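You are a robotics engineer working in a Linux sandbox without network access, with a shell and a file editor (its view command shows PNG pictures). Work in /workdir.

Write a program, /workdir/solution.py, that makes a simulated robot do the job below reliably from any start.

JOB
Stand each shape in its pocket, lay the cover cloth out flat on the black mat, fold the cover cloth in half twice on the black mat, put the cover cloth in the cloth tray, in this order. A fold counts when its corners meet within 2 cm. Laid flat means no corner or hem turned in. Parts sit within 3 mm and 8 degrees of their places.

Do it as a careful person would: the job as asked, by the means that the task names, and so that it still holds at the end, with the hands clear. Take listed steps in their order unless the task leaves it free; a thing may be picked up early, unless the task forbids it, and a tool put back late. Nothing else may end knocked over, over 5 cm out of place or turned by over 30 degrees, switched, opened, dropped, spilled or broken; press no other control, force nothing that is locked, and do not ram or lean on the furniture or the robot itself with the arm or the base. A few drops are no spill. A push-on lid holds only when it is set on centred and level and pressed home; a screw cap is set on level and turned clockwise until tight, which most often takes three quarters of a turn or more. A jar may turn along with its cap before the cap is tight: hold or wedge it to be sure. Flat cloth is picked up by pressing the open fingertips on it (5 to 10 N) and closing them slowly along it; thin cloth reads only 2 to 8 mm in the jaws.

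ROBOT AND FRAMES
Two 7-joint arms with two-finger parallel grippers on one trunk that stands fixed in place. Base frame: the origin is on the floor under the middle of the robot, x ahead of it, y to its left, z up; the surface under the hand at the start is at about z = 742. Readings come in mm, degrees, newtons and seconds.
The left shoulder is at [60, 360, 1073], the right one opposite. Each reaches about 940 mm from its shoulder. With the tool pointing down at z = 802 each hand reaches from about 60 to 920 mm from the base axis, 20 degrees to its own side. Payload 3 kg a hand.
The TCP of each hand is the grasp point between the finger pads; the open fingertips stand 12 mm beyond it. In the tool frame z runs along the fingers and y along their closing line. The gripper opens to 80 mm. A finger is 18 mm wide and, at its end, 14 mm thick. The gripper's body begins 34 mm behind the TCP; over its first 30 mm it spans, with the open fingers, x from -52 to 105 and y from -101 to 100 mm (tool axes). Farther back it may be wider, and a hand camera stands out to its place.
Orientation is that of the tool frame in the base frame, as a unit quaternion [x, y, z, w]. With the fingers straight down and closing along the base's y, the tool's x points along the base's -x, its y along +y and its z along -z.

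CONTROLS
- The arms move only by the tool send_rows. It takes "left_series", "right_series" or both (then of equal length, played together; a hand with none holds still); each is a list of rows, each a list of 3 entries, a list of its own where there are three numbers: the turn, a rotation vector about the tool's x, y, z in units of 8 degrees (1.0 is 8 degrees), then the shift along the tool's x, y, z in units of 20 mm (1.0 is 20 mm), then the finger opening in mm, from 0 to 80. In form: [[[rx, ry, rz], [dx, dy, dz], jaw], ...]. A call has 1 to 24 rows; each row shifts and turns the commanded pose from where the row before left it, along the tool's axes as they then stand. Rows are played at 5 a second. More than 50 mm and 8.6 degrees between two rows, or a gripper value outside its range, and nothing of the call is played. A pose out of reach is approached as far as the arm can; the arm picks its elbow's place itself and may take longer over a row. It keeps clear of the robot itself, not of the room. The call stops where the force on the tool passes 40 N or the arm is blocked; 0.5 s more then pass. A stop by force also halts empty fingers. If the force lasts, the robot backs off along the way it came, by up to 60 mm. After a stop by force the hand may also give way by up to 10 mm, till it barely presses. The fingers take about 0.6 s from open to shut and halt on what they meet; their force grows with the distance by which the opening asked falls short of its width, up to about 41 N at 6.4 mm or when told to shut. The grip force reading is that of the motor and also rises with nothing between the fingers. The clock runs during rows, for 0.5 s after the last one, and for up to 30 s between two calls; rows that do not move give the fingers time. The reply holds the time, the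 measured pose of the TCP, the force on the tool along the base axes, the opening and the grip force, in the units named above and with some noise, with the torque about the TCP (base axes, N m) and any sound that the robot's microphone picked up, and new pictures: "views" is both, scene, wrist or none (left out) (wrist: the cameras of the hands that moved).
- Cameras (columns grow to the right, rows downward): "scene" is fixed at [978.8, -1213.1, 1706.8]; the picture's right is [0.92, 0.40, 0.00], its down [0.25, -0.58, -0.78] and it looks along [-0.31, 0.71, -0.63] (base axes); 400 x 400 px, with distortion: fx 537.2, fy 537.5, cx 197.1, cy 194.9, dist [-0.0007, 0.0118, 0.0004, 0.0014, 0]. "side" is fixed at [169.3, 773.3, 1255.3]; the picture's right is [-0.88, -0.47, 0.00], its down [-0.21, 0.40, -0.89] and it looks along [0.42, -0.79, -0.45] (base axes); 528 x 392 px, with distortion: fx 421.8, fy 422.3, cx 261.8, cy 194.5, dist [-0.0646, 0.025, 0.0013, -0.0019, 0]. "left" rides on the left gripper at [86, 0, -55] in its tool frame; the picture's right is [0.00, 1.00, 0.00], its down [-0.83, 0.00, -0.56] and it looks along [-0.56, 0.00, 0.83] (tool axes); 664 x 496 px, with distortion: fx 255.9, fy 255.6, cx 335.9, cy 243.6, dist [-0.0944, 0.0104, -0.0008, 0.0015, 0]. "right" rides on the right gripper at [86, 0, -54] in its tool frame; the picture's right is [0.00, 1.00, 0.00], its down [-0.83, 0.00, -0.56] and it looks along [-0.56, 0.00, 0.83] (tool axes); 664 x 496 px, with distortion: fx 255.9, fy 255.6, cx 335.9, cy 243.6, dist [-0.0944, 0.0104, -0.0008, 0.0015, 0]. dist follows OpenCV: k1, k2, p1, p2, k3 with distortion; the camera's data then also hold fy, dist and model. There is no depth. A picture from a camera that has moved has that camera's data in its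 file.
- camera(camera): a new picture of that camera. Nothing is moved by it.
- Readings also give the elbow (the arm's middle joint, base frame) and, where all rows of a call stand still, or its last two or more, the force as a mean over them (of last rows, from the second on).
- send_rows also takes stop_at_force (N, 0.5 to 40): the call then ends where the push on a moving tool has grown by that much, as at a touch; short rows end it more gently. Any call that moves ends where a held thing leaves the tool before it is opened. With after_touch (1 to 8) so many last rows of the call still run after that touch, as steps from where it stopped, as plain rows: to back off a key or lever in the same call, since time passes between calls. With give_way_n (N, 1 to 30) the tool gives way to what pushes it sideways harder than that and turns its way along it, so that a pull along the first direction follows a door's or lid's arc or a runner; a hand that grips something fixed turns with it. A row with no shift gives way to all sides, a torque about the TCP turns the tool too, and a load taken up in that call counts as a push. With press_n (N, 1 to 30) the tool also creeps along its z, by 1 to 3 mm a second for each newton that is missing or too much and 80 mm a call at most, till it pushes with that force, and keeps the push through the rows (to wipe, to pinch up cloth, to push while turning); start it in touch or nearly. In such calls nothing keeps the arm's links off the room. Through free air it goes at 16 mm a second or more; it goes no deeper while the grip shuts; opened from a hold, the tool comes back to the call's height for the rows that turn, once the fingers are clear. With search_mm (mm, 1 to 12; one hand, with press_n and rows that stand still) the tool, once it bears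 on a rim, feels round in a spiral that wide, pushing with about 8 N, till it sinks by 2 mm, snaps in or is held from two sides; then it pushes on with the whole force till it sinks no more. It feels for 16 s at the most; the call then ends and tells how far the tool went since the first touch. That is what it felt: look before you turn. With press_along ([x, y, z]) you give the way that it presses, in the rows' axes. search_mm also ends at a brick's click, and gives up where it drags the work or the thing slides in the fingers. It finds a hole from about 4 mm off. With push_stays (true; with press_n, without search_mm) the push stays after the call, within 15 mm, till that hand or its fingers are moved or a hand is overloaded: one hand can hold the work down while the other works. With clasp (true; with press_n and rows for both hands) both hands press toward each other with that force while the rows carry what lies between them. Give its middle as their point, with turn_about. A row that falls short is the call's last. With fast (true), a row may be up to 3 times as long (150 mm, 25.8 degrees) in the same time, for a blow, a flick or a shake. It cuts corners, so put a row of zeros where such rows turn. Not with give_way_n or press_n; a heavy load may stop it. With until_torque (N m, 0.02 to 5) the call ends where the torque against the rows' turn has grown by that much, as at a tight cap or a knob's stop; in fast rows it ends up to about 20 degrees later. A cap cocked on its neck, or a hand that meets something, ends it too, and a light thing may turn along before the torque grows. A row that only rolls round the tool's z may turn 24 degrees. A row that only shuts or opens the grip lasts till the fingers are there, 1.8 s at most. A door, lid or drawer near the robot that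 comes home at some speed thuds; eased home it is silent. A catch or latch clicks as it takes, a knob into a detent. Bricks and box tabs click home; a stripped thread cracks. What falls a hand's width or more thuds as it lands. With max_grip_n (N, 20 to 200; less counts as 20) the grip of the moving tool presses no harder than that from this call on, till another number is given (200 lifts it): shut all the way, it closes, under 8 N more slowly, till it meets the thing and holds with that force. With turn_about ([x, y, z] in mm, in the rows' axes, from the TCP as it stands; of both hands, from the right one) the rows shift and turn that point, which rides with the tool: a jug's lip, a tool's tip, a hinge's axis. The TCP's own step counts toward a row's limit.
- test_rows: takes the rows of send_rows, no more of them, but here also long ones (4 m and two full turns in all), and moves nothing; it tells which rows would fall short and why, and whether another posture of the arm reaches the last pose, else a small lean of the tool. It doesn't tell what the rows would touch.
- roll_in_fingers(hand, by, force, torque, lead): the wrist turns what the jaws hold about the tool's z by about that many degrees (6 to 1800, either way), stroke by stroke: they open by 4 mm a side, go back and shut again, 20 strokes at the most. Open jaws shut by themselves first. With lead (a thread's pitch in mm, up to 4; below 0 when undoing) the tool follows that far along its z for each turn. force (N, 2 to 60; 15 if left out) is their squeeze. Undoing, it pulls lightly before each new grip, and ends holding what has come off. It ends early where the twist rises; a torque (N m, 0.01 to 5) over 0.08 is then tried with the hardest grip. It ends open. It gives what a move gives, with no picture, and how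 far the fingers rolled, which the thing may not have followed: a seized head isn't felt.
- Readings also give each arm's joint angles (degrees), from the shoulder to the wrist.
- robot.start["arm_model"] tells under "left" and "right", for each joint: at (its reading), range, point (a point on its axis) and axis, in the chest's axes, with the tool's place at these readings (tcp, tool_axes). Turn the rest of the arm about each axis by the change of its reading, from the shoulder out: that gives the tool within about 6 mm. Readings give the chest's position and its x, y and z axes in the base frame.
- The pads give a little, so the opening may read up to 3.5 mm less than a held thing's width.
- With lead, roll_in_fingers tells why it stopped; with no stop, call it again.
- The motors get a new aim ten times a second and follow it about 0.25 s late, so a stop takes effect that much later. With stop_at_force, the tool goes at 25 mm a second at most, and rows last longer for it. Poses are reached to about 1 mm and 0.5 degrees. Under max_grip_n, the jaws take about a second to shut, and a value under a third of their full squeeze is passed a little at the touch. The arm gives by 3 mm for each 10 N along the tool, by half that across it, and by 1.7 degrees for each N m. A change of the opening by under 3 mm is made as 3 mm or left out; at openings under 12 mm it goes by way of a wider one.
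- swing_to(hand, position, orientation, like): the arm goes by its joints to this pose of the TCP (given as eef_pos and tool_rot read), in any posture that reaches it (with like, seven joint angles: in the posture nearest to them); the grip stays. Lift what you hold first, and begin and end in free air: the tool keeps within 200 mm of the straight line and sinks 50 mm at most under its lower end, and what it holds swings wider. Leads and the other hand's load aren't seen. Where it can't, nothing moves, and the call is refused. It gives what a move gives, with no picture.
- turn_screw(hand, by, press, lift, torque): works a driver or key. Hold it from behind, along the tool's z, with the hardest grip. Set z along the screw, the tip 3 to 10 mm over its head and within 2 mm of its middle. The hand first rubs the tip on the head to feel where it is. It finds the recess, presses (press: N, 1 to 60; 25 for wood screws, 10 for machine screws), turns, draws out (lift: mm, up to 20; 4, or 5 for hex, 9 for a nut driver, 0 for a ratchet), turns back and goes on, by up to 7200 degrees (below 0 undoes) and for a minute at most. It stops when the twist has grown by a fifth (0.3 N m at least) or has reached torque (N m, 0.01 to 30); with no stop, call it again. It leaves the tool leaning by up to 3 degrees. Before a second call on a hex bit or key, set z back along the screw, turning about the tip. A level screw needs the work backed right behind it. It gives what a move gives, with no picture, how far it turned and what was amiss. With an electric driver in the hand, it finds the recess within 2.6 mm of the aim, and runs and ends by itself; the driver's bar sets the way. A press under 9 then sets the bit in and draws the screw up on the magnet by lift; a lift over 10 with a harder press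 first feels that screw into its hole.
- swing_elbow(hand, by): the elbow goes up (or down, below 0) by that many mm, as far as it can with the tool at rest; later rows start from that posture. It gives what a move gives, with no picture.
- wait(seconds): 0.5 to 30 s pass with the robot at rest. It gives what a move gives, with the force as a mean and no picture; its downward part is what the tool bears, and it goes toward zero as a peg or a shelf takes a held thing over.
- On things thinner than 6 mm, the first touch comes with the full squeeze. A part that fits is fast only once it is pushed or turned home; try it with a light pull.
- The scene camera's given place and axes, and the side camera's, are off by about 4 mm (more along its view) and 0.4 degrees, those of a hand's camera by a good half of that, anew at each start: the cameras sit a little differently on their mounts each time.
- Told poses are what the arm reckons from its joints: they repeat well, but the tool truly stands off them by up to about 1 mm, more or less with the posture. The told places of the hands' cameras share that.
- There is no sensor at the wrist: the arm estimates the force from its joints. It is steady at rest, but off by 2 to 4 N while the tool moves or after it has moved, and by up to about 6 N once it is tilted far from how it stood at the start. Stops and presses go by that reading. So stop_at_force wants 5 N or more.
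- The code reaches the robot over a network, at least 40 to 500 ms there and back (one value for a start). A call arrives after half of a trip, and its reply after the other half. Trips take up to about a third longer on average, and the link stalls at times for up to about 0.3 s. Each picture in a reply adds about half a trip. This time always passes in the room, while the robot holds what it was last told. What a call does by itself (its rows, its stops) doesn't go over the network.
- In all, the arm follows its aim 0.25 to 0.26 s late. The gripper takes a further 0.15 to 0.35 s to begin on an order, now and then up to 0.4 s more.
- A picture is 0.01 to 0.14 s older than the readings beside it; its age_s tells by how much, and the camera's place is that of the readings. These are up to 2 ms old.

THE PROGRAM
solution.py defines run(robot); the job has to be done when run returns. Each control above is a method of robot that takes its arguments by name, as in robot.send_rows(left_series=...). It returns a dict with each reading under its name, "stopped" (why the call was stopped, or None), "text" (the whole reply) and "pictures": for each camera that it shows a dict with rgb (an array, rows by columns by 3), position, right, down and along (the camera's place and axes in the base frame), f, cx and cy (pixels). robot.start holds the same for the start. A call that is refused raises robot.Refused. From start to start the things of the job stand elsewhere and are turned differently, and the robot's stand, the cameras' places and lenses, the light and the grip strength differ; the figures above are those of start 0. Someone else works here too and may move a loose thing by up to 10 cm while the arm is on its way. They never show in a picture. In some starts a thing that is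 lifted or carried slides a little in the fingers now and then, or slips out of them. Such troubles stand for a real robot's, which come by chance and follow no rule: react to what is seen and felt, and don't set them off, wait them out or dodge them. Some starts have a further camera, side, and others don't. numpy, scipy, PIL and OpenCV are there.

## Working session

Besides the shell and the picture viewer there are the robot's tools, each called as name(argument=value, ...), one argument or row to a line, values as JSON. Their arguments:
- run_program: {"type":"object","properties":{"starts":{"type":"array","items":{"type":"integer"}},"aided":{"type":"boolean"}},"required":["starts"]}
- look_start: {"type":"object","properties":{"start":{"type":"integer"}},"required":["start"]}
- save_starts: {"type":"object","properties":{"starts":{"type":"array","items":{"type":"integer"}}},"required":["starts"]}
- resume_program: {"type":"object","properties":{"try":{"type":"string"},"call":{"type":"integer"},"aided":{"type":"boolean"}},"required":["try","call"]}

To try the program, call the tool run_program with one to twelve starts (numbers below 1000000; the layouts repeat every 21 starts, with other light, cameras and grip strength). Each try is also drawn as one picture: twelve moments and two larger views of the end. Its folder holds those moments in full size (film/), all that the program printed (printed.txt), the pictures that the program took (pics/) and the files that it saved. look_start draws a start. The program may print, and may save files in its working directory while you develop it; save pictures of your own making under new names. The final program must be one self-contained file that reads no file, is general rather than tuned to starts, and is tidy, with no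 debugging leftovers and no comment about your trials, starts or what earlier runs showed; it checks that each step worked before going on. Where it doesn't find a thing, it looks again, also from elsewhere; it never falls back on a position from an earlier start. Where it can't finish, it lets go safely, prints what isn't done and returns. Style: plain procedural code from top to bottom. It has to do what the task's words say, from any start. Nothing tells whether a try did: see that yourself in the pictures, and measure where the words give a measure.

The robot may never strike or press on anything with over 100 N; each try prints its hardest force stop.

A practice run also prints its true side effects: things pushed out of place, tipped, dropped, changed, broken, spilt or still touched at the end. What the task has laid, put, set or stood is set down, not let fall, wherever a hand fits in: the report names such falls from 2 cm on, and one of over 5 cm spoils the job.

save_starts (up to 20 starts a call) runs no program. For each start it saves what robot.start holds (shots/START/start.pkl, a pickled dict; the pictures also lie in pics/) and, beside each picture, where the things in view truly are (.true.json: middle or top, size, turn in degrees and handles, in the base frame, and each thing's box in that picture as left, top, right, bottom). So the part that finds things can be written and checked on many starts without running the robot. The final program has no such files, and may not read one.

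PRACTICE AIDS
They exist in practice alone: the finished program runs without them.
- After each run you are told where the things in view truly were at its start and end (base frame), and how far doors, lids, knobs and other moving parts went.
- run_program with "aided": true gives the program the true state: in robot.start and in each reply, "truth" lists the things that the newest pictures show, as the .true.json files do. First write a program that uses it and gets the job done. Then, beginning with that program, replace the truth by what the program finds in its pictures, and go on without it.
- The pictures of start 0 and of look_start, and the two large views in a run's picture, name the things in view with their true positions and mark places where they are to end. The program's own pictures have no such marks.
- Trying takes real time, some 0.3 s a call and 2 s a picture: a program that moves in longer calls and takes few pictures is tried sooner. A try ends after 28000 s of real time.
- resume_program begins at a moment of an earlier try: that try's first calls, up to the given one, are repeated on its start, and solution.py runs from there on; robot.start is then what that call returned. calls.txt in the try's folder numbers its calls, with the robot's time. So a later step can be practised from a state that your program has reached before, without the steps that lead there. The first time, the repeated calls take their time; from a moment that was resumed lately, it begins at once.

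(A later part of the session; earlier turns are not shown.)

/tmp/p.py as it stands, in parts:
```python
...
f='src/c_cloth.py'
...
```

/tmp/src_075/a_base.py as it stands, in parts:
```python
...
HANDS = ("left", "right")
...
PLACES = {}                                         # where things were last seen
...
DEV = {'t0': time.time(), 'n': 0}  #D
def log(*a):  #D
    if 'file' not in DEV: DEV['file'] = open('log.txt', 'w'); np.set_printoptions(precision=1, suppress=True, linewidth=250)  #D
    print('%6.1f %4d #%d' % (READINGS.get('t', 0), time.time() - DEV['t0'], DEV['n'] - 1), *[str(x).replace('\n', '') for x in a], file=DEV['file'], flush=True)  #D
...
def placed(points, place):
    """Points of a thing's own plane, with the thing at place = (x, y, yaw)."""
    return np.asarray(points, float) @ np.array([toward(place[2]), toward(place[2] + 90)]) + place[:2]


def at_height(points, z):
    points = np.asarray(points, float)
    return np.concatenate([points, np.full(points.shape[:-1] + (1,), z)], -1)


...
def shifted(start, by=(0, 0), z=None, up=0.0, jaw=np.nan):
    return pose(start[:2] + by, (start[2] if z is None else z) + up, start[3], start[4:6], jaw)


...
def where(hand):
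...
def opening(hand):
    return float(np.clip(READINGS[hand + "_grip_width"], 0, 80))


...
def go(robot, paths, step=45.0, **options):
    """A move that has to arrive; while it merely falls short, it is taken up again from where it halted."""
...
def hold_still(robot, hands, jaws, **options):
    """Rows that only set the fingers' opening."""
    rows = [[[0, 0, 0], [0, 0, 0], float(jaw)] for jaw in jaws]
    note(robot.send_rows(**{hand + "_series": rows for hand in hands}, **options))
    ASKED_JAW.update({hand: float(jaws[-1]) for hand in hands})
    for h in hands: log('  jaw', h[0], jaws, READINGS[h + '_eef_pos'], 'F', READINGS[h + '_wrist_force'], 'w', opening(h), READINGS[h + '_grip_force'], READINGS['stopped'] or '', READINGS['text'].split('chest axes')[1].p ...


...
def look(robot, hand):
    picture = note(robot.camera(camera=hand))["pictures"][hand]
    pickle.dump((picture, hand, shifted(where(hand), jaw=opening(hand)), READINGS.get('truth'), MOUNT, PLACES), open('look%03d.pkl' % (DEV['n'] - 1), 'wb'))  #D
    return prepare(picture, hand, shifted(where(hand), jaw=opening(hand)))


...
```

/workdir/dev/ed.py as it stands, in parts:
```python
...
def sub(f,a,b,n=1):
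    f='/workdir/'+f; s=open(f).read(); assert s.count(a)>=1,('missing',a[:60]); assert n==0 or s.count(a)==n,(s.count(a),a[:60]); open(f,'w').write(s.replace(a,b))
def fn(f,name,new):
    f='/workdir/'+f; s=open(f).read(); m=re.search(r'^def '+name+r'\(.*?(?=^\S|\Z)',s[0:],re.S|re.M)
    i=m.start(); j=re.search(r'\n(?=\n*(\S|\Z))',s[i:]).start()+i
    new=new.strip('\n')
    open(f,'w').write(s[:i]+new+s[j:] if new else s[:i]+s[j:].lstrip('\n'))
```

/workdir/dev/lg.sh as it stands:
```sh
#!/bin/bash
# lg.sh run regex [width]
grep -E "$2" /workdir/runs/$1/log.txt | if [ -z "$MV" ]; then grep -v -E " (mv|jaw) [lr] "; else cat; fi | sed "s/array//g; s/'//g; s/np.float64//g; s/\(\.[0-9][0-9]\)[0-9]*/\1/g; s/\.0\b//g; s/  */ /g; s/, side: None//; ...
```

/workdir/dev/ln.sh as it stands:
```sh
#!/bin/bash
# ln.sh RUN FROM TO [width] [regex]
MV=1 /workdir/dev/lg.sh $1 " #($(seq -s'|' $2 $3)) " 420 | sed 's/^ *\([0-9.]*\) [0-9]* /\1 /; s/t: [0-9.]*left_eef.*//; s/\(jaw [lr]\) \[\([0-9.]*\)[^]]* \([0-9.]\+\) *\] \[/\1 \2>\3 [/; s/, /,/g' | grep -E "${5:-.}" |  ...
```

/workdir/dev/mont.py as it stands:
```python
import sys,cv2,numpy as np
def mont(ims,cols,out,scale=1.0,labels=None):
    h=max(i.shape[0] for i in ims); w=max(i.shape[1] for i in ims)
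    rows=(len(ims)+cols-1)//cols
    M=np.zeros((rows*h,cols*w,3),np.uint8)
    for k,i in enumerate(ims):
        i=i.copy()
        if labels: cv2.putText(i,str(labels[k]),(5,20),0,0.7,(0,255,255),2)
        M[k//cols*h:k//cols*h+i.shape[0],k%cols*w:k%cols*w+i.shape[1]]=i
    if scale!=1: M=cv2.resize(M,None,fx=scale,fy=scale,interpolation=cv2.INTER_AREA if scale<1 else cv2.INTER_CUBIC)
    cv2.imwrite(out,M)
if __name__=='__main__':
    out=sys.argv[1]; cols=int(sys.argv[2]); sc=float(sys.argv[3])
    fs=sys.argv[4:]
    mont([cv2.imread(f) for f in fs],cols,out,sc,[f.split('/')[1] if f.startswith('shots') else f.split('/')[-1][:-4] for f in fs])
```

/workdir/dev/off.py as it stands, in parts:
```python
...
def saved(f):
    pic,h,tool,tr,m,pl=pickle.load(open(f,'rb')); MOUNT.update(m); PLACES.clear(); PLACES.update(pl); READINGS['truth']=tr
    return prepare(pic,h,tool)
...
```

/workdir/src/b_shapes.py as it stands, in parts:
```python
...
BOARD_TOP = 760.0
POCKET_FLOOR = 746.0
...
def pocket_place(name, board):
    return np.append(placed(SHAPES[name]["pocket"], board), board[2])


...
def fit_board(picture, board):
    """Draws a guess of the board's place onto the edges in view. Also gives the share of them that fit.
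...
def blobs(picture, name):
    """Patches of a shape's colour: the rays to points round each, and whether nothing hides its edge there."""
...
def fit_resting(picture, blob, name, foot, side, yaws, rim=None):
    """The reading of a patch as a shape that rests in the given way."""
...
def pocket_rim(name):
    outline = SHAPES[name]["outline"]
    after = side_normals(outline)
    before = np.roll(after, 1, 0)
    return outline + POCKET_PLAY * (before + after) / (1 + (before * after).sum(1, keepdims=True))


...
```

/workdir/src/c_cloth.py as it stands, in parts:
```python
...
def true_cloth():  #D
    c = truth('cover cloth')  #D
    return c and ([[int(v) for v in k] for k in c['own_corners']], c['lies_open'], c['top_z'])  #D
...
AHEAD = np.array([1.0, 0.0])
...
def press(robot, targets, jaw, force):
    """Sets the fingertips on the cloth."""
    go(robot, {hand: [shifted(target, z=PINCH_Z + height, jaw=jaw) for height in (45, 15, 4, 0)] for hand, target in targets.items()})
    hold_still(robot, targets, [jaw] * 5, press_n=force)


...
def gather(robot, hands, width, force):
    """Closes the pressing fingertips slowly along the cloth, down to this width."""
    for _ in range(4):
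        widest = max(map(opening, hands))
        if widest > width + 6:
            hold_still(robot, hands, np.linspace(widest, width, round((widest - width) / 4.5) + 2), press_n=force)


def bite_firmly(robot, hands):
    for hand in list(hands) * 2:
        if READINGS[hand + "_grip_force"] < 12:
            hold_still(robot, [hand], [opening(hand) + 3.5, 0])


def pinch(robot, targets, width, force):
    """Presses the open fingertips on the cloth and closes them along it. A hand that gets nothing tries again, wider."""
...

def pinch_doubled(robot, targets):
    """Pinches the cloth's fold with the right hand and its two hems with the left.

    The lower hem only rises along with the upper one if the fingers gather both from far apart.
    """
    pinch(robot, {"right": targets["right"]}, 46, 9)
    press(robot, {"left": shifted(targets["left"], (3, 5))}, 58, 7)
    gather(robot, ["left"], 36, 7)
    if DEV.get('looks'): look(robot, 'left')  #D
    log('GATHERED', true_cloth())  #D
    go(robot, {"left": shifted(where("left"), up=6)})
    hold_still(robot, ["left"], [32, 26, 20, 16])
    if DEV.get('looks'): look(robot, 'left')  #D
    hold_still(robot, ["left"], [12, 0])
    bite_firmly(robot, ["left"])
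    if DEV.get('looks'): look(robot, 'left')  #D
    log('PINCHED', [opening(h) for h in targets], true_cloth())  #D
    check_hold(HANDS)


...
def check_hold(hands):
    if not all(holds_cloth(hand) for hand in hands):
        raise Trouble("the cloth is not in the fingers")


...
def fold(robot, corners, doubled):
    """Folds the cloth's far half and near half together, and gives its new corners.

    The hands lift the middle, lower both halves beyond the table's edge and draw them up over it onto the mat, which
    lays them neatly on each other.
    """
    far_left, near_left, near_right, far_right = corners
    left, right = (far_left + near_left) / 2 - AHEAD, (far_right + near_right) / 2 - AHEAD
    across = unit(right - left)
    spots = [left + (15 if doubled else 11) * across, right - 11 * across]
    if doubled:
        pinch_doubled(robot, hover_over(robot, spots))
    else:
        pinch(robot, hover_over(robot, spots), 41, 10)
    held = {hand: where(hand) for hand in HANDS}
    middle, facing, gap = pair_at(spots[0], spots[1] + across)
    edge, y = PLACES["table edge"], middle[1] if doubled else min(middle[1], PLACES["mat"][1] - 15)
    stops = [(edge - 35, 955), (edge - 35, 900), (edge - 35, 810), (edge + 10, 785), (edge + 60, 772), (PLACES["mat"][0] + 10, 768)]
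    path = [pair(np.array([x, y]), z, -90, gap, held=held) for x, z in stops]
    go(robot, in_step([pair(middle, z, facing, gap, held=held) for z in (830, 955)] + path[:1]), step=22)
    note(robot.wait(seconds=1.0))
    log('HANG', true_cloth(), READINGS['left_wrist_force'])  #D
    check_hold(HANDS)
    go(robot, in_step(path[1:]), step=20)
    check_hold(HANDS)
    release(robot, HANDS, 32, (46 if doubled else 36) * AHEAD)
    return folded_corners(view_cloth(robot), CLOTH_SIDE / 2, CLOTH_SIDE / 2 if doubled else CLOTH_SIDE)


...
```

View /workdir/out/m1.png

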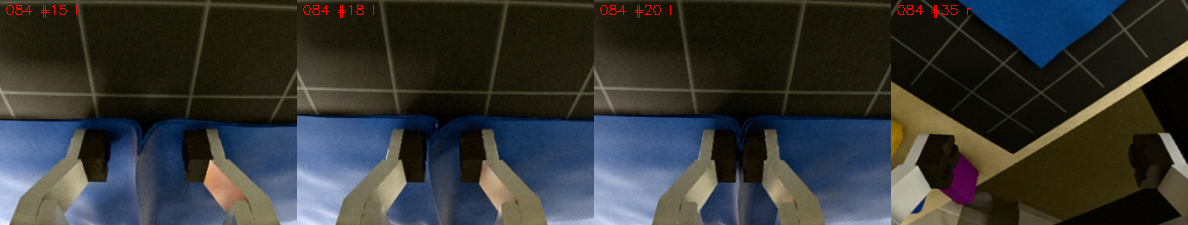

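```bash
cd /workdir; cat > /tmp/e.py <<'EOF'
import sys; sys.path.insert(0,'dev')
from ed import *
fn('src/c_cloth.py','pinch_doubled','''
def pinch_doubled(robot, targets):
    """Pinches the cloth's fold with the right hand and its two hems with the left.

    The hems are only gathered until both stand up as one ridge. The fingers then rise off them to close on it.
    """
    pinch(robot, {"right": targets["right"]}, 46, 9)
    press(robot, {"left": targets["left"]}, 58, 7)
    if DEV.get('looks'): look(robot, 'left')  #D
    gather(robot, ["left"], 36, 7)
    if DEV.get('looks'): look(robot, 'left')  #D
    log('GATHERED', true_cloth())  #D
    go(robot, {"left": shifted(where("left"), up=6)})
    hold_still(robot, ["left"], [32, 26, 20, 16, 12, 0])
    bite_firmly(robot, ["left"])
    if DEV.get('looks'): look(robot, 'left')  #D
    log('PINCHED', [opening(h) for h in targets], true_cloth())  #D
    check_hold(HANDS)
''')
sub('src/c_cloth.py','(far_left + near_left) / 2 - AHEAD, (far_right + near_right) / 2 - AHEAD','(far_left + near_left) / 2, (far_right + near_right) / 2')
sub('src/c_cloth.py','left + (15 if doubled else 11) * across','left + 11 * across')
EOF
python3 /tmp/e.py; sed -n 1,380p src/b_shapes.py
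```

```text
# ---------------------------------------------------------------- finding the board and the shapes

BOARD = rectangle(124, 62)
BOARD_TOP = 760.0
POCKET_FLOOR = 746.0
POCKET_PLAY = 2.0
SHAPE_TOPS = 797.0
UPRIGHT_REACH = 782.0       # from the shoulder, with the fingers straight down
CIRCLE = toward(np.arange(0, 360, 15))
CENTRED = set()             # the shapes that were seen from close by to stand in the middle of their pockets
TAKEN = []                  # a shape's name for each time that it was reached for

# Outlines lie as they do in the board. A colour is a hue, its range and the least saturation.
# A shape looks the same after a turn by its period. Grips are the headings along which fingers may close,
# and sides are those that face down when it has fallen over.
SHAPES = {
    "square": dict(outline=rectangle(14, 14), height=45, colour=(8, 8, 0.55),
                   pocket=(-93, 31), period=90, grips=(0,), sides=(0,)),
    "thick cylinder": dict(outline=20 * CIRCLE, height=36, colour=(225, 18, 0.55),
                           pocket=(-31, 31), period=15, grips=(0,), sides=(0,)),
    "hexagon": dict(outline=19 * CIRCLE[::4], height=42, colour=(47, 10, 0.66),
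                    pocket=(31, 31), period=60, grips=(90,), sides=(90,)),
    "triangle": dict(outline=22 * CIRCLE[6::8], height=40, colour=(114, 28, 0.55),
                     pocket=(93, 31), period=120, grips=(90,), sides=(270,)),
    "thin cylinder": dict(outline=12 * CIRCLE, height=50, colour=(25, 8, 0.68),
                          pocket=(-93, -31), period=15, grips=(0,), sides=(0,)),
    "slab": dict(outline=rectangle(9, 22), height=36, colour=(299, 25, 0.5),
                 pocket=(-31, -31), period=180, grips=(0, 90), sides=(0, 90)),
    "diamond": dict(outline=CIRCLE[::6] * [14, 23], height=40, colour=(342, 18, 0.36),
                    pocket=(31, -31), period=180, grips=(31.3, -31.3), sides=(31.3,)),
    "oval": dict(outline=CIRCLE * [13.5, 22], height=38, colour=(181, 18, 0.55),
                 pocket=(93, -31), period=180, grips=(0,), sides=(0,)),
}


def pocket_place(name, board):
    return np.append(placed(SHAPES[name]["pocket"], board), board[2])


def is_round(name):
    return SHAPES[name]["period"] < 30


def board_edges():
    """Points on the rims of the board and its pockets, with normals that point to the lighter side."""
    points, normals = along_sides(BOARD, 8)
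    for shape in SHAPES.values():
        rim, out = along_sides(shape["outline"], 6)
        points = np.vstack([points, rim + POCKET_PLAY * out + shape["pocket"]])
        normals = np.vstack([normals, out])
    return points, normals


def shape_pixels(picture, names=SHAPES):
    coloured = np.any([colour_mask(picture, SHAPES[name]["colour"]) for name in names], 0)
    return cv2.morphologyEx(coloured.astype(np.uint8), cv2.MORPH_OPEN, disc(2))


def fit_board(picture, board):
    """Draws a guess of the board's place onto the edges in view. Also gives the share of them that fit.

    The board may be propped up by the mat; how much higher it seems is noted in the picture.
    """
    points, normals = board_edges()
    on_rim = (abs(points) >= BOARD[0]).any(1)
    plain = picture["free"] * (1 - shape_pixels(picture))
    yellowness = 20 + picture["colour"] @ [0.5, 0.5, -0.8]
    guess = np.append(board, 0.0)
    for search in (8, 5, 3, 2):
        ways, arms = placed(normals, (0, 0, guess[2])), placed(points, (0, 0, guess[2]))
        slants = ((arms + guess[:2] - picture["position"][:2]) * ways).sum(1) / (picture["position"][2] - BOARD_TOP)
        wall_shows = (slants < 0) == on_rim
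        offsets = np.arange(-search - 2, search + 2.1, 0.5)
        probes = at_height(placed(points[:, None] + normals[:, None] * offsets[:, None], guess), BOARD_TOP + guess[3])
        probes[on_rim & wall_shows, :, 2] += TABLE_Z - BOARD_TOP
        shade = np.where(on_rim[:, None], sample(picture, yellowness, probes), sample(picture, picture["grey"], probes))
        shade = cv2.GaussianBlur(shade, (5, 1), 1.0)
        step = shade[:, 6:-2] - shade[:, 2:-6]
        found, strength = peak_offsets(np.where(on_rim[:, None], abs(step), step), offsets[4:-4])
        in_view = sample(picture, plain, probes).min(1) > 0.5
        good = in_view & (strength > 0.07 * shade.mean(1) + 1) & (abs(found) < search - 0.3)
        levers = np.column_stack([ways, np.radians(arms[:, 0] * ways[:, 1] - arms[:, 1] * ways[:, 0]), slants])
        change = np.zeros(4)
        for _ in range(5):
            weights = good * np.where(wall_shows, 0.5, 1) / np.hypot(1, (found - levers @ change) / (search / 5))
            weighted = levers.T * (weights / (1 + slants ** 2)) ** 2
            change = np.linalg.solve(weighted @ levers + 0.2 * np.eye(4), weighted @ found - [0, 0, 0, 0.2 * guess[3]])
        guess += change
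    picture["board rise"] = guess[3]
    DEV['dz'] = guess[3]  #D
    return guess[:3], float((good & (abs(found - levers @ change) < 1.2)).sum() / (in_view.sum() + 15))


def locate_board(picture):
    """Searches a picture for eight pockets, each either dark or filled by its own shape."""
    cell = 3.0
    grid = floor_grid((250, -150), (1120, 650), cell, BOARD_TOP)
    grey = cv2.medianBlur(sample(picture, np.where(picture["free"], picture["grey"], 255), grid), 3)
    grey[grey == 0] = 255
    covered = cv2.dilate(sample(picture, shape_pixels(picture), grid), disc(1)) > 0.5
    filled = cv2.morphologyEx(grey * ~covered, cv2.MORPH_CLOSE, disc(9))
    dark = (grey < 0.75 * filled) & (filled < 0.55 * np.percentile(picture["grey"], 85)) & ~covered
    signs = []
    for shape in SHAPES.values():
        top = at_height(grid[..., :2], POCKET_FLOOR + shape["height"] - 8)
        sign = np.maximum(dark, 1.5 * sample(picture, colour_mask(picture, shape["colour"]), top))
        signs.append(cv2.GaussianBlur(sign, (0, 0), 2.5) - cv2.GaussianBlur(sign, (0, 0), 9))
    guesses = []
    for yaw in range(0, 360, 4):
        score = 0
        for name, sign in zip(SHAPES, signs):
            row, column = pocket_place(name, (0, 0, yaw))[:2] / cell
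            score = score + cv2.warpAffine(sign, np.array([[1, 0, -column], [0, 1, -row]]), sign.shape[::-1])
        guesses.append((score.max(), *grid[np.unravel_index(score.argmax(), score.shape)][:2], yaw))
    best = max(guesses)
    flipped = max(guess for guess in guesses if abs(wrap(guess[3] - best[3])) > 160)
    fits = [(fit_board(picture, guess[1:]), guess[0]) for guess in (best, flipped)]
    return max(fits, key=lambda fit: fit[0][1] + fit[1] / 8)[0]


def body(name, side=None):
    """A shape's corners above the middle of its foot, standing or else lying on the side that faces that heading."""
    shape = SHAPES[name]
    corners = np.vstack([at_height(shape["outline"], 0), at_height(shape["outline"], shape["height"])])
    if side is None:
        return corners
    down, across = corners[:, :2] @ toward(side), corners[:, :2] @ toward(side + 90)
    return np.column_stack([corners[:, 2] - shape["height"] / 2, across, down.max() - down])


def sharpest_edge(picture, ring):
    """Moves each point of a ring of pixels in or out to where the colour changes fastest."""
    normals, offsets = side_normals(ring), np.arange(-3.5, 3.6, 0.5)
    probes = (ring[:, None] + normals[:, None] * offsets[:, None]).astype(np.float32)
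    colours = cv2.remap(picture["colour"], probes[..., 0], probes[..., 1], cv2.INTER_LINEAR)
    colours -= 0.75 * colours.mean(2, keepdims=True)
    change = np.linalg.norm(colours[:, 2:] - colours[:, :-2], axis=2)
    return ring + normals * peak_offsets(change, offsets[1:-1])[0][:, None]


def blobs(picture, name):
    """Patches of a shape's colour: the rays to points round each, and whether nothing hides its edge there."""
    mask = cv2.morphologyEx(colour_mask(picture, SHAPES[name]["colour"]).astype(np.uint8), cv2.MORPH_OPEN, disc(1))
    hidden = cv2.dilate(shape_pixels(picture, SHAPES.keys() - {name}), disc(4)) | (picture["free"] == 0)
    found = []
    for contour in cv2.findContours(mask, cv2.RETR_EXTERNAL, cv2.CHAIN_APPROX_NONE)[0]:
        if cv2.contourArea(contour) > 120:
            pixels = ring_points(hull(contour[:, 0]), 48)
            columns, rows = np.round(pixels).astype(int).T
            rays = pixel_rays(picture, sharpest_edge(picture, pixels))
            found.append(dict(middle=rays.mean(0), rays=rays, sure=hidden[rows, columns] == 0))
    return found


def outline_misfit(picture, blob, corners):
    """By how many mm the outline of these corners passes the patch, at each point round it."""
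    outline = hull(to_rays(picture, corners))
    normals = side_normals(outline)
    misfit = ((outline * normals).sum(1) - blob["rays"] @ normals.T).min(1)
    misfit *= depth_at(picture, blob["middle"], corners[:, 2].mean())
    return np.where(blob["sure"] | (misfit < 0), misfit, 0.05 * misfit)


def resting_misfit(place, picture, blob, corners, rim):
    """The misfit of a body at a place; below a pocket's rim it shows only through the opening."""
    corners = np.column_stack([placed(corners[:, :2], place), corners[:, 2]])
    misfit = outline_misfit(picture, blob, corners)
    if rim is None:
        return misfit
    return np.minimum(misfit, outline_misfit(picture, blob, np.vstack([corners[corners[:, 2] > BOARD_TOP], rim])))


def fit_resting(picture, blob, name, foot, side, yaws, rim=None):
    """The reading of a patch as a shape that rests in the given way."""
    corners = body(name, side) + [0, 0, foot]
    z = (corners[:, 2].max() + (foot if rim is None else BOARD_TOP)) / 2
    middle = onto_plane(picture, blob["middle"], z)
    guesses = [[*middle, yaws[0]]]
    for yaw in yaws:
        rays = to_rays(picture, np.column_stack([placed(corners[:, :2], (*middle, yaw)), corners[:, 2]]))
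        guesses.append([*(2 * middle - onto_plane(picture, ring_points(hull(rays), 24).mean(0), z)), yaw])
    args = (picture, blob, corners, rim)
    guesses.sort(key=lambda place: norm(resting_misfit(place, *args)))
    fits = [least_squares(resting_misfit, guess, args=args, loss="soft_l1", max_nfev=15)
            for guess in guesses[:2 if side is None else 4]]
    best = min(fits, key=lambda fit: fit.cost)
    misfit = np.sqrt(2 * best.cost / max(blob["sure"].sum(), 1)) + 2 * (1 - blob["sure"].mean()) ** 2
    return dict(place=best.x, misfit=float(misfit), foot=foot, side=side, seated=rim is not None)


def pocket_rim(name):
    outline = SHAPES[name]["outline"]
    after = side_normals(outline)
    before = np.roll(after, 1, 0)
    return outline + POCKET_PLAY * (before + after) / (1 + (before * after).sum(1, keepdims=True))


def footings(picture, blob, name):
    """The heights at which the shape that makes a patch might rest: on the table, the board or another shape."""
    low, high = (onto_plane(picture, blob["middle"], z) for z in (BOARD_TOP + 5, SHAPE_TOPS + 5))
    feet = [MAT_Z if abs(low - PLACES["mat"]).max() < MAT_HALF else TABLE_Z]
    if gap_between(placed(BOARD, PLACES["board"]), low + CIRCLE) < 8:
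        feet.append(BOARD_TOP)
    if any(gap_between(outline, high + CIRCLE) < 5 for outline in obstacles_for(name)):
        feet += [SHAPE_TOPS - 15, SHAPE_TOPS - 5]
    return feet


def read_blob(picture, blob, name):
    """The likeliest reading of a patch: the shape in its pocket, standing elsewhere or, failing those, lying."""
    shape, pocket = SHAPES[name], pocket_place(name, PLACES["board"])
    middle = onto_plane(picture, blob["middle"], BOARD_TOP + 5)
    readings = []
    if norm(middle - pocket[:2]) < 30:
        rise = float(np.clip(picture.get("board rise", 0), -2, 3))
        rim = at_height(placed(pocket_rim(name), pocket), BOARD_TOP + rise)
        seated = fit_resting(picture, blob, name, POCKET_FLOOR + rise, None, [pocket[2]], rim)
        if norm((seated["place"] - pocket)[:2]) < 6:
            readings.append((seated["misfit"] - 0.6, seated))
    for side, foot in itertools.product((None, *shape["sides"]), footings(picture, blob, name)):
        doubt = 0.3 * (side is not None) + 0.4 * (foot > BOARD_TOP)
        if not any(score < 0.3 + doubt for score, _ in readings):
            reading = fit_resting(picture, blob, name, foot, side, range(0, shape["period"] if side is None else 360, 15))
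            readings.append((reading["misfit"] + doubt, reading))
    return min(readings, key=lambda pair: pair[0])[1]


def find_shape(picture, name):
    """Where a shape is and how it rests, with the misfit of that reading; None if it isn't seen.

    On the board or against it a shape may lean, so a poorer fit will do there.
    """
    readings = []
    for blob in blobs(picture, name):
        x, y = onto_plane(picture, blob["middle"], BOARD_TOP)
        size = np.ptp(blob["rays"] @ CIRCLE.T, axis=0).max() * depth_at(picture, blob["middle"], BOARD_TOP)
        if 20 < size < 110 and 200 < x < 1100 and -350 < y < 680:
            reading = read_blob(picture, blob, name)
            at_board = gap_between(placed(BOARD, PLACES["board"]), reading["place"][:2] + 25 * CIRCLE) < 0
            if reading["misfit"] < (4.0 if at_board else 2.5):
                readings.append(reading)
    return min(readings, key=lambda reading: reading["misfit"], default=None)


def true_shape(name):  #D
    t = next((t for t in READINGS.get('truth') or [] if name[:6] in t['name']), {})  #D
    if t and name == 'triangle': t = dict(t, centre=(np.append(-5.5 * toward(t['yaw'] + 90), 0) + t['centre']).round(1).tolist())  #D
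    return [t.get(k) for k in ('centre', 'yaw', 'tilt', 'foot_top_z')]  #D
def true_miss(name):  #D
    t, s = truth('shape board'), true_shape(name)  #D
    if not t or not s[0]: return None  #D
    m = np.array([*s[0][:2], s[1]]) - pocket_place(name, np.array([*t['centre'][:2], t['yaw']]))  #D
    return np.array([*m[:2], wrap(m[2], SHAPES[name]['period']), s[2], s[3][0]])  #D
def survey(robot):
    """Finds the board and the shapes, looking from further places as long as one is missing or in doubt."""
    stand_aside(robot, "right")
    edge = PLACES["mat"][1] + MAT_HALF
    views = [PLACES.get("board", np.array([720, edge + 170]))[:2] - [20, 0]]
    views += [(x, edge + y) for x, y in ((520, 180), (390, 230), (620, 370), (560, 0), (790, 230), (370, 0))]
    pictures, boards = [], []
    for view in views:
        travel(robot, "left", within_reach("left", pose(view, 970, jaw=80)))
        straighten_arm(robot, "left")
        pictures.append(look(robot, "left"))
        boards.append(locate_board(pictures[-1]))
        board, share = max(boards, key=lambda fit: fit[1])
        log('BOARD', boards[-1], truth('shape board').get('centre'), truth('shape board').get('yaw'))  #D
        if share < 0.52:
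            continue
        board_seen(board)
        for name in SHAPES:
            readings = filter(None, (find_shape(picture, name) for picture in pictures))
            PLACES[name] = min(readings, key=lambda reading: reading["misfit"], default=None)
        if all(PLACES[name] and PLACES[name]["misfit"] < 1 + 0.6 * PLACES[name]["seated"] for name in SHAPES):
            break
    if share < 0.52:
        raise Trouble("the board is not to be seen")
    for name in SHAPES: log('SHAPE', name, PLACES[name], true_shape(name))  #D
    things = [PLACES.get("table", mat_outline()), placed(BOARD, board)] + [footprint(name) for name in loose_shapes()]
    PLACES["table"] = hull(np.vstack(things))


def board_seen(board):
    """Notes the board's place. If it has shifted without being dragged, it now belongs where it was put."""
    home = PLACES.setdefault("board home", board)
    before = PLACES.get("board", board)
    if norm((board - before)[:2]) > (45 if PLACES.pop("board unsure", False) else 20):
        PLACES["board home"] = home + board - before
        log('BOARD JUMP', before, board)  #D
    PLACES["board"] = board


def track_board(picture):
    board, share = fit_board(picture, PLACES["board"])
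    log('BOARD', board, '%.2f' % share, truth('shape board').get('centre'), truth('shape board').get('yaw'))  #D
    if share < 0.45:
        raise Trouble("the board is not where it was seen")
    PLACES["board"] = board
    return board


def footprint(name):
    shape = PLACES[name]
    place = pocket_place(name, PLACES["board"]) if shape["seated"] else shape["place"]
    return placed(hull(body(name, shape["side"])[:, :2]), place)


def stands(name):
    return bool(PLACES[name]) and PLACES[name]["side"] is None


def seated_shapes():
    return [name for name in SHAPES if PLACES.get(name) and PLACES[name]["seated"]]


def loose_shapes():
    return [name for name in SHAPES if PLACES.get(name) and not PLACES[name]["seated"]]


def obstacles_for(name):
    return [placed(BOARD, PLACES["board"])] + [footprint(other) for other in SHAPES if other != name and PLACES.get(other)]


def free_spot(name, room=40, keep_out=()):
    """A place beside the mat with room round it, close to the shape and amid things seen to stand on the table."""
    obstacles, table = obstacles_for(name) + list(keep_out), PLACES["table"].astype(np.float32)
    merits = []
    for spot in floor_grid((300, PLACES["mat"][1] + MAT_HALF + 30), (800, 560), 15.0, 0)[..., :2].reshape(-1, 2):
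        if cv2.pointPolygonTest(table, tuple(spot), True) > 10 and 350 < norm(spot - shoulder("left")[:2]) < 680:
            gap = min(gap_between(spot + 24 * CIRCLE[::3], outline) for outline in obstacles)
            merits.append((min(gap, room) - norm(spot - PLACES[name]["place"][:2]) / 25, *spot))
    if not merits:
        raise Trouble(f"there is no room to put the {name} down")
    return np.array(max(merits)[1:])


# ---------------------------------------------------------------- handling the shapes

GRIP_DEPTH = 5.0            # of the grasp point under a shape's top
CARRY_Z = 850.0


def grip_span(name, closing):
    """A shape's width along a heading of its own, and the middle of that width."""
    extent = SHAPES[name]["outline"] @ toward(closing)
    return np.ptp(extent), toward(closing) * (extent.max() + extent.min()) / 2


def tilted_pose(spot, z, yaw, tilt, jaw=np.nan):
    """A pose of the left hand, tilted about its closing line; a tilt above zero lifts the camera."""
    middle = easy_yaw("left", spot)
    return pose(spot, z, middle + wrap(yaw - middle), -tilt * toward(yaw), jaw)


def grip_pose(name, place, foot, grip, jaw=np.nan):
    """A grip is a closing heading on the shape, the side (90 or -90) that the camera faces, and a tilt."""
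    closing, facing, tilt = grip
    spot = placed(grip_span(name, closing)[1], place)
    return tilted_pose(spot, foot + SHAPES[name]["height"] - GRIP_DEPTH, place[2] + closing + facing, tilt, jaw)


def hand_merit(name, target, width):
    """Mostly the room that the fingers have, less for a wrist turned far, a tilt or an arm folded tight."""
    twist = abs(target[3] - easy_yaw("left", target))
    spare = spare_reach("left", shifted(target, z=CARRY_Z))
    if twist > 145 or not 5 < spare < 507:
        return -np.inf
    obstacles = obstacles_for(name)
    if gap_between(obstacles[0], target[:2] + CIRCLE) < 0:
        del obstacles[0]
    parts = [rectangle(10, 8) + [0, side * (width / 2 + 8)] for side in (-1, 1)]
    if target[4:6] @ toward(target[3]) > 5:
        parts.append(rectangle(45, 60) - [75, 0])
    room = min([gap_between(placed(part, target[[0, 1, 3]]), outline) for part in parts for outline in obstacles] + [12])
    return room - twist / 60 - norm(target[4:6]) / 4 - max(0, spare - 482) / 2


def grip_merit(name, place, grip):
```

```bash
cd /workdir; sed -n 381,720p src/b_shapes.py
```

```text
    return hand_merit(name, grip_pose(name, place, TABLE_Z, grip), grip_span(name, grip[0])[0])


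def like_grips(name, grip):
    """The grips that hold the shape just as the given one does."""
    return [(grip[0] + turn, *grip[1:]) for turn in range(0, 360, SHAPES[name]["period"])]


def plan_transfer(name, goal=None):
    """The merit of the best way to move a standing shape, with its grips at the start and at the goal."""
    plans = []
    for like in itertools.product(SHAPES[name]["grips"], (90, -90), (0, 25)):
        first, take = max((grip_merit(name, PLACES[name]["place"], grip), grip) for grip in like_grips(name, like))
        second, leave = first, None
        if goal is not None and like[2] == 0:
            second, leave = max((grip_merit(name, goal, grip), grip) for grip in like_grips(name, like))
        elif like[2] and spare_reach("left", pose(PLACES[name]["place"], CARRY_Z)) < 482:
            continue
        plans.append((min(first, second + 3) + 0.2 * (first + second), take, leave))
    return max(plans, key=lambda plan: plan[0])


def holds_shape(name, grip):
    return -5 < opening("left") - grip_span(name, grip[0])[0] < 3


def look_closely(robot, name, target):
    """Reads a shape's place anew from above the given pose. Tells whether it still rests as it was thought to."""
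    before = PLACES[name]
    travel(robot, "left", shifted(target, z=CARRY_Z + max(before["foot"] - BOARD_TOP, 0), jaw=target[6]))
    shape = find_shape(look(robot, "left"), name)
    log('CLOSE', name, shape, true_shape(name))  #D
    if not shape:
        raise Trouble(f"the {name} is not where it was seen")
    period = SHAPES[name]["period"] if shape["side"] is None else 180
    shape["place"][2] = before["place"][2] + wrap(shape["place"][2] - before["place"][2], period)
    PLACES[name] = shape
    return norm(shape["place"] - before["place"]) < 15 and all(shape[key] == before[key] for key in ("side", "seated"))


def close_at(robot, target):
    go(robot, {"left": shifted(target, z=max(815, target[2] + 25), jaw=target[6])})
    go(robot, {"left": target}, step=10, stop_at_force=12)
    hold_still(robot, ["left"], [0])
    if opening("left") < 12:
        raise Trouble("the fingers closed on nothing")


def check_carried(name):
    if opening("left") < 12:
        raise Trouble(f"the {name} has left the fingers")


def let_go(robot):
    hold_still(robot, ["left"], [min(opening("left") + 8, 80)] * 2)
    go(robot, {"left": shifted(where("left"), z=CARRY_Z)})


def lower_shape(robot, name, target):
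    """Lowers the held shape till it meets what it is to rest on, and lets go."""
    travel(robot, "left", shifted(target, z=CARRY_Z))
    check_carried(name)
    go(robot, {"left": shifted(target, up=28)}, step=25)
    move(robot, {"left": shifted(target, up=-10)}, step=5, stop_at_force=8)
    check_carried(name)
    let_go(robot)


def set_down(robot, name, target):
    lower_shape(robot, name, target)
    look_closely(robot, name, pose(target, CARRY_Z, target[3]))


def seat_shape(robot, name, grip):
    """Carries the held shape to its pocket and lowers it to the pocket's floor, feeling for the way in if need be."""
    travel(robot, "left", shifted(grip_pose(name, pocket_place(name, PLACES["board"]), POCKET_FLOOR, grip), z=CARRY_Z))
    if not holds_shape(name, grip):
        raise Trouble(f"the {name} is not rightly in the fingers")
    target = grip_pose(name, pocket_place(name, track_board(look(robot, "left"))), POCKET_FLOOR, grip)
    over_rim = shifted(target, up=BOARD_TOP - POCKET_FLOOR + 16)
    go(robot, {"left": [shifted(target, z=CARRY_Z - 5), over_rim]})
    move(robot, {"left": [shifted(over_rim, up=-4), shifted(target, up=-4)]}, step=5, stop_at_force=7)
    log('SEAT', name, (where('left') - target)[:6], true_shape(name))  #D
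    check_carried(name)
    if where("left")[2] > target[2] + 3:
        hold_still(robot, ["left"], [0] * 3, press_n=8, search_mm=4)
        log('SEARCHED', name, (where('left') - target)[:6])  #D
    if where("left")[2] > target[2] + 9:
        raise Trouble(f"the {name} does not go into its pocket")


def centre_shape(robot, name, grip):
    """Checks from above that a shape stands in its pocket, and sets it right if it stands askew there."""
    for _ in range(2):
        picture = look(robot, "left")
        pocket = pocket_place(name, track_board(picture))
        shape = find_shape(picture, name)
        if not (shape and shape["seated"]):
            raise Trouble(f"the {name} is not seen in its pocket")
        PLACES[name] = shape
        miss = shape["place"] - pocket
        miss[2] = 0 if is_round(name) else wrap(miss[2], SHAPES[name]["period"])
        log('CENTRE', name, miss, '%.2f' % shape['misfit'], 'true', true_miss(name))  #D
        if norm(miss[:2]) < 1.8 and abs(miss[2]) < 4.5:
            break
        close_at(robot, grip_pose(name, pocket + miss, POCKET_FLOOR, grip))
        target = grip_pose(name, pocket, POCKET_FLOOR, grip)
        move(robot, {"left": [shifted(where("left"), up=2), shifted(target, up=2), target]}, stop_at_force=10)
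        let_go(robot)
    CENTRED.add(name)


def transfer_shape(robot, name, keep_out=()):
    """Moves a standing shape into its pocket; or aside, if it stands in the given areas or too near the shoulder."""
    merit, take, leave = plan_transfer(name, None if keep_out else pocket_place(name, PLACES["board"]))
    log('TRANSFER', name, merit, take, leave)  #D
    TAKEN.append(name)
    if merit == -np.inf:
        raise Trouble(f"the {name} is out of reach")
    jaw = grip_span(name, take[0])[0] + float(np.clip(grip_merit(name, PLACES[name]["place"], take) + 3, 8, 14))
    if not look_closely(robot, name, grip_pose(name, PLACES[name]["place"], TABLE_Z, take, jaw)):
        return
    CENTRED.discard(name)
    start = grip_pose(name, PLACES[name]["place"], PLACES[name]["foot"], take)
    close_at(robot, start)
    if leave:
        try:
            seat_shape(robot, name, leave)
            let_go(robot)
            centre_shape(robot, name, leave)
            return
        except Trouble:
            if ASKED_JAW["left"] > 0 or opening("left") < 12:
                raise
    spot = free_spot(name, keep_out=keep_out)
    yaw = np.clip(start[3], easy_yaw("left", spot) - 110, easy_yaw("left", spot) + 110)
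    set_down(robot, name, tilted_pose(spot, TABLE_Z + SHAPES[name]["height"] - GRIP_DEPTH, yaw, take[2]))
    if leave:
        raise Trouble(f"the {name} had to be put down again")


def fallen_grip(name, turn, tilt):
    """A grip on a fallen shape: across the end that is to be its top if the camera is down, else in the middle."""
    shape = PLACES[name]
    length, width, height = np.ptp(body(name, shape["side"]), axis=0)
    yaw = shape["place"][2] + turn
    spot = shape["place"][:2] - toward(yaw) * (length / 2 - GRIP_DEPTH) * (tilt < 0)
    return tilted_pose(spot, shape["foot"] + max(height / 2, 17 + abs(tilt) / 10), yaw, tilt, (length if turn % 180 else width) + 14)


def tipping_yaw(name, spot):
    """The heading along which a shape should lie at this spot, so that the hand has room to tip it upright."""
    return max(range(-135, 91, 45), key=lambda yaw: hand_merit(name, tilted_pose(spot, CARRY_Z, yaw, -20), 44))


def regrip_triangle(robot, start):
    """Lays the triangle, held by its ends, across the top of the thin cylinder, and takes it there by its lower edges.

    On the table the fingers only get at its sloping sides, which slip.
    """
    perch = PLACES["thin cylinder"]
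    spot, top = footprint("thin cylinder").mean(0), perch["foot"] + SHAPES["thin cylinder"]["height"]
    yaw = tipping_yaw("triangle", spot)
    lower_shape(robot, "triangle", tilted_pose(spot, start[2] - PLACES["triangle"]["foot"] + top, wrap(yaw + 135, 180) - 45, 0))
    grip = tilted_pose(spot - 14 * toward(yaw), top + 7, yaw, -20, 48)
    travel(robot, "left", shifted(grip, z=CARRY_Z, jaw=48))
    close_at(robot, grip)


def raise_shape(robot, name, keep_out=()):
    """Tips a fallen shape upright. Without room for that, or if it is only in the way, it is laid down elsewhere."""
    turns = (90, 270) if name == "triangle" else (0, 90, 180, 270)
    options = [(turn, tilt) for turn in turns for tilt in (0, 25, -20) if tilt >= 0 or not (keep_out or turn % 180)]
    grips = [fallen_grip(name, *option) for option in options]
    merits = [hand_merit(name, grip, grip[6] - 14) + 12 * (tilt < 0) for grip, (_, tilt) in zip(grips, options)]
    turn, tilt = options[int(np.argmax(merits + TAKEN.count(name) * np.random.rand(len(merits))))]
    log('RAISE', name, turn, tilt, np.array(merits))  #D
    TAKEN.append(name)
    if max(merits) == -np.inf:
        raise Trouble(f"the {name} is out of reach")
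    if not look_closely(robot, name, fallen_grip(name, turn, tilt)):
        return
    start = fallen_grip(name, turn, tilt)
    close_at(robot, start)
    spot = free_spot(name, 40 if keep_out else 110, keep_out)
    perched = name == "triangle" and tilt == 0 and not keep_out and stands("thin cylinder")
    if perched:
        regrip_triangle(robot, start)
    if perched or tilt < 0:
        set_down(robot, name, tilted_pose(spot, TABLE_Z + SHAPES[name]["height"] - GRIP_DEPTH, -70, 57))
    else:
        yaw = wrap(tipping_yaw(name, spot) + turn + 20, 180) - 20
        set_down(robot, name, tilted_pose(spot, start[2] - PLACES[name]["foot"] + TABLE_Z, yaw, tilt))


def move_aside(robot, name, area):
    if stands(name):
        transfer_shape(robot, name, [area])
    else:
        raise_shape(robot, name, [area])


def pocket_distance(name, board):
    return norm(pocket_place(name, board)[:2] - shoulder("left")[:2])


def seated_grip(name, boards):
    """The merit of the best grip on a shape in its pocket, for all these places of the board, and that grip."""
    likes = itertools.product(SHAPES[name]["grips"], (90, -90), [0])
    return max((min(grip_merit(name, pocket_place(name, board), grip) for board in boards), grip)
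               for like in likes for grip in like_grips(name, like))


def hover_over_pocket(robot, name, grip):
    target = grip_pose(name, pocket_place(name, PLACES["board"]), POCKET_FLOOR, grip)
    travel(robot, "left", shifted(target, z=CARRY_Z, jaw=grip_span(name, grip[0])[0] + 9))


def drag_board(robot, goal):
    """Slides the board to a place, holding it by a shape that already stands in it."""
    board = PLACES["board"]
    goal = np.append(goal[:2], board[2] + wrap(goal[2] - board[2]))
    way = heading(goal - board)
    handles = []
    for name in seated_shapes():
        ahead, aside = placed(pocket_place(name, board)[:2] - board[:2], (0, 0, -way))
        merit, grip = seated_grip(name, (board, (board + goal) / 2, goal))
        slack = 30 - ahead / 5 if is_round(name) else 5 * (name in ("oval", "hexagon"))
        handles.append((merit - abs(aside) / 15 - slack, name, grip))
    merit, name, grip = max(handles, default=(-np.inf, None, None))
    log('DRAG', board, goal, merit, name, grip)  #D
    if merit == -np.inf:
        raise Trouble("the board cannot be got hold of")
    hover_over_pocket(robot, name, grip)
    start = grip_pose(name, pocket_place(name, track_board(look(robot, "left"))), POCKET_FLOOR, grip)
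    close_at(robot, shifted(start, z=BOARD_TOP + 21))
    CENTRED.discard(name)
    end = grip_pose(name, pocket_place(name, goal), POCKET_FLOOR, grip)
    move(robot, {"left": shifted(end, z=where("left")[2])}, step=8, stop_at_force=20)
    PLACES["board"] = goal + (where("left") - end)[[0, 1, 3]]
    let_go(robot)
    board, share = locate_board(look(robot, "left"))
    log('BOARD dragged', board, share, truth('shape board').get('centre'), truth('shape board').get('yaw'))  #D
    if share < 0.45 or norm((board - PLACES["board"])[:2]) > 40:
        PLACES["board unsure"] = True
        raise Trouble("the board is not where it was dragged")
    PLACES["board"] = board
    centre_shape(robot, name, grip)


def mat_overlap(outline):
    return max(0.0, 8 - gap_between(outline, mat_outline()))


def bring_board_nearer(robot, names):
    """One step toward having these shapes' pockets within reach: clears the board's way, or drags it."""
    board = PLACES["board"]
    plans = []
    for shift in itertools.product(range(-260, 1, 10), range(-60, 51, 10), (-15, 0, 15)):
        goal = board + shift
        if max(pocket_distance(name, goal) for name in names) < UPRIGHT_REACH - 15:
            swept = hull(np.vstack([placed(BOARD, board), placed(BOARD, goal)]))
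            in_way = [name for name in loose_shapes() if gap_between(footprint(name), swept) < 14]
            cost = norm(shift) + abs(shift[2]) + 30 * len(in_way)
            plans.append((cost + 10 * (mat_overlap(swept) + mat_overlap(placed(BOARD, goal))), shift, in_way, swept))
    if not plans:
        raise Trouble("the board is out of reach")
    _, shift, in_way, swept = min(plans, key=lambda plan: plan[0])
    if in_way:
        move_aside(robot, max(in_way, key=lambda name: (stands(name), plan_transfer(name)[0])), swept)
    else:
        drag_board(robot, board + shift)


def settle_board(robot):
    """Leaves the board close to where it belongs, and as far off the mat as that allows."""
    home = PLACES["board home"]
    shifts = itertools.product(range(-36, 37, 6), range(-36, 37, 6), range(-18, 19, 6))
    goal = min((home + shift for shift in shifts if norm(shift[:2]) <= 37),
               key=lambda place: mat_overlap(placed(BOARD, place)) + norm(place - home) / 8)
    for leeway in (12, 15, 20, np.inf):
        board = PLACES["board"]
        if (norm((board - home)[:2]) < 44 and abs(wrap(board[2] - home[2])) < 24
                and mat_overlap(placed(BOARD, board)) < mat_overlap(placed(BOARD, goal)) + leeway):
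            return
        drag_board(robot, goal)
    raise Trouble("the board is not back in its place")


def next_shape_step(robot):
    """Does the most pressing thing for the shapes in sight. Tells whether there was anything to do."""
    board = PLACES["board"]
    fallen = sorted((name for name in loose_shapes() if not stands(name)), key=TAKEN.count)
    on_top = [name for name in loose_shapes()
              if gap_between(footprint(name), placed(BOARD, board)) < -3 or PLACES[name]["foot"] > BOARD_TOP]
    waiting = [name for name in SHAPES if PLACES[name] and name not in fallen + list(CENTRED & set(seated_shapes()))]
    near = [name for name in waiting if pocket_distance(name, board) < UPRIGHT_REACH]
    unchecked = [name for name in near if PLACES[name]["seated"]]
    if on_top:
        name = max(on_top, key=lambda name: PLACES[name]["foot"] - 5 * TAKEN.count(name))
        move_aside(robot, name, placed(BOARD, board))
    elif unchecked:
        _, grip = seated_grip(unchecked[0], [board])
        hover_over_pocket(robot, unchecked[0], grip)
        centre_shape(robot, unchecked[0], grip)
    elif near:
        merits = [plan_transfer(name, pocket_place(name, board))[0] - SHAPES[name]["height"] / 4 - 2 * TAKEN.count(name)
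                  for name in near]
        transfer_shape(robot, near[int(np.argmax(merits))])
    elif fallen:
        raise_shape(robot, fallen[0])
    elif waiting:
        bring_board_nearer(robot, waiting)
    return bool(fallen or waiting)


def stand_shapes(robot):
    """Goes on until a fresh survey shows every shape in its pocket."""
    for _ in range(16):
        try:
            survey(robot)
            if len(CENTRED & set(seated_shapes())) == len(SHAPES):
                settle_board(robot)
                log('SHAPES DONE', [true_miss(n) for n in SHAPES])  #D
                return
            for _ in range(20):
                if len(TAKEN) > 45 or not next_shape_step(robot):
                    break
        except Trouble as trouble:
            print("Looking again:", trouble)
            log('TROUBLE', trouble)  #D
            if ASKED_JAW.get("left") == 0 and opening("left") > 12:
                move(robot, {"left": shifted(where("left"), z=TABLE_Z)}, step=10, stop_at_force=8)
                let_go(robot)
    raise Trouble("not all shapes are in their pockets with the board in its place")
```

```bash
cd /workdir; cat dev/off.py | head -40; cat > /tmp/t.py <<'EOF'
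import sys; sys.argv=sys.argv[:1]
exec(open('/workdir/dev/off.py').read())
for n in sorted(int(f.split('look')[1][:-4]) for f in glob.glob('/workdir/runs/075_start16/look*.pkl')):
    if not 120<n<175: continue
    p=saved('/workdir/runs/075_start16/look%03d.pkl'%n)
    if p['hand']!='left': continue
    b,share=fit_board(p,PLACES['board'])
    if share<0.45: continue
    PLACES['board']=b
    name='slab'; pocket=pocket_place(name,b)
    for blob in blobs(p,name):
        rise=float(np.clip(p.get("board rise", 0), -2, 3))
        rim = at_height(placed(pocket_rim(name), pocket), BOARD_TOP + rise)
        s=fit_resting(p, blob, name, POCKET_FLOOR + rise, None, [pocket[2]], rim)
        t=fit_resting(p, blob, name, BOARD_TOP, None, range(0,180,15))
        print(n,int(p['tool'][2]),'rise %.1f'%rise,'seated %.2f'%s['misfit'],np.round(s['place']-pocket,1),'top %.2f'%t['misfit'],np.round(t['place']-pocket,1), 'sure %.2f'%blob['sure'].mean())
EOF
python3 /tmp/t.py | head -30
```

```text
import sys,json,glob,pickle,os
sys.path.insert(0,'/workdir/dev')
os.chdir('/workdir/out')
for f in sorted(glob.glob('/workdir/src/[a-y]_*.py')): exec(compile(open(f).read(),f,'exec'),globals())
from mont import mont
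np.set_printoptions(precision=1, suppress=True, linewidth=200)
VERB=[False]
def log(*a):
    if VERB[0]: print(*a)
def start(s):
    st=pickle.load(open(f'/workdir/shots/{s}/start.pkl','rb')); note(st); ASKED_JAW.clear(); PLACES.clear()
    for h in HANDS: MOUNT[h]=np.zeros(6)
    T={}
    for f in glob.glob(f'/workdir/shots/{s}/pics/*.true.json'):
        for t in json.load(open(f))['things']: T[t['name']]=t
    READINGS['truth']=list(T.values())
    return [prepare(st['pictures'][h],h,where(h)) for h in HANDS]
def saved(f):
    pic,h,tool,tr,m,pl=pickle.load(open(f,'rb')); MOUNT.update(m); PLACES.clear(); PLACES.update(pl); READINGS['truth']=tr
    return prepare(pic,h,tool)
def L(run,n): return saved(glob.glob(f'/workdir/runs/{run}*/look{n:03d}.pkl')[0] if not os.path.isdir(f'/workdir/runs/{run}') else f'/workdir/runs/{run}/look{n:03d}.pkl')
def bgr(p,g=1.0): return np.ascontiguousarray(np.clip(np.asarray(p['rgb'])[:,:,::-1]*g,0,255).astype(np.uint8))
125 849 rise -0.1 seated 1.06 [-286.2  -86.7   60.9] top 1.67 [-286.   -80.7 -120.2] sure 0.65
135 849 rise 0.0 seated 1.04 [-241.7 -107.1   58.6] top 2.03 [-239.2 -100.5 -104.8] sure 1.00
137 851 rise 0.0 seated 1.56 [-253.1 -106.8   60.8] top 1.56 [-248.6 -108.1 -117. ] sure 1.00
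142 849 rise -0.9 seated 9.24 [  6.3 -78.  -28.1] top 8.08 [   4.5  -63.4 -149.8] sure 0.46
147 849 rise -1.5 seated 0.68 [ 0.1 -8.5 -0.4] top 0.79 [  -0.5   -1.9 -180.6] sure 0.88
154 850 rise -1.1 seated 0.34 [0.5 0.2 0.3] top 0.73 [   0.5    2.  -179.5] sure 0.88
173 850 rise -0.6 seated 0.49 [0.6 0.6 0.3] top 2.05 [   7.9    1.7 -181.3] sure 1.00
```

```bash
cd /workdir; dev/ln.sh 075_start16 137 154 200 "CLOSE|SEAT|CENTRE|BOARD|TRANSFER|TROUBLE" | head -14
```

```text
285.9 #137 CLOSE slab {place: ([359.4,178. ,67.5]),misfit: 0.32,foot: 740,seated: False} [[359,178,758],-112,0,[740,776]]
294.9 #142 BOARD [573.8 254.3 186.2] 0.77 [574,254,750] -174
299.5 #144 SEAT slab [-0.1 -0.2 -0.5 -0.3 -0.3 -0.2] [[601,287,764],-174,0,[746,782]]
302.4 #147 BOARD [574.3 253.7 186.2] 0.74 [574,254,750] -174
302.4 #147 CENTRE slab [-0.6 -1.9 -0.7] 1.00 true [ -0.6 -1.1 0. 0. 746. ]
312.8 #154 BOARD [574.1 254.1 186.2] 0.78 [574,254,750] -174
312.8 #154 CENTRE slab [0.5 0.2 0.3] 0.34 true [ 0.4 0.9 0. 0. 746. ]
312.8 #154 TRANSFER square 7.92 (180,90,25) None
```

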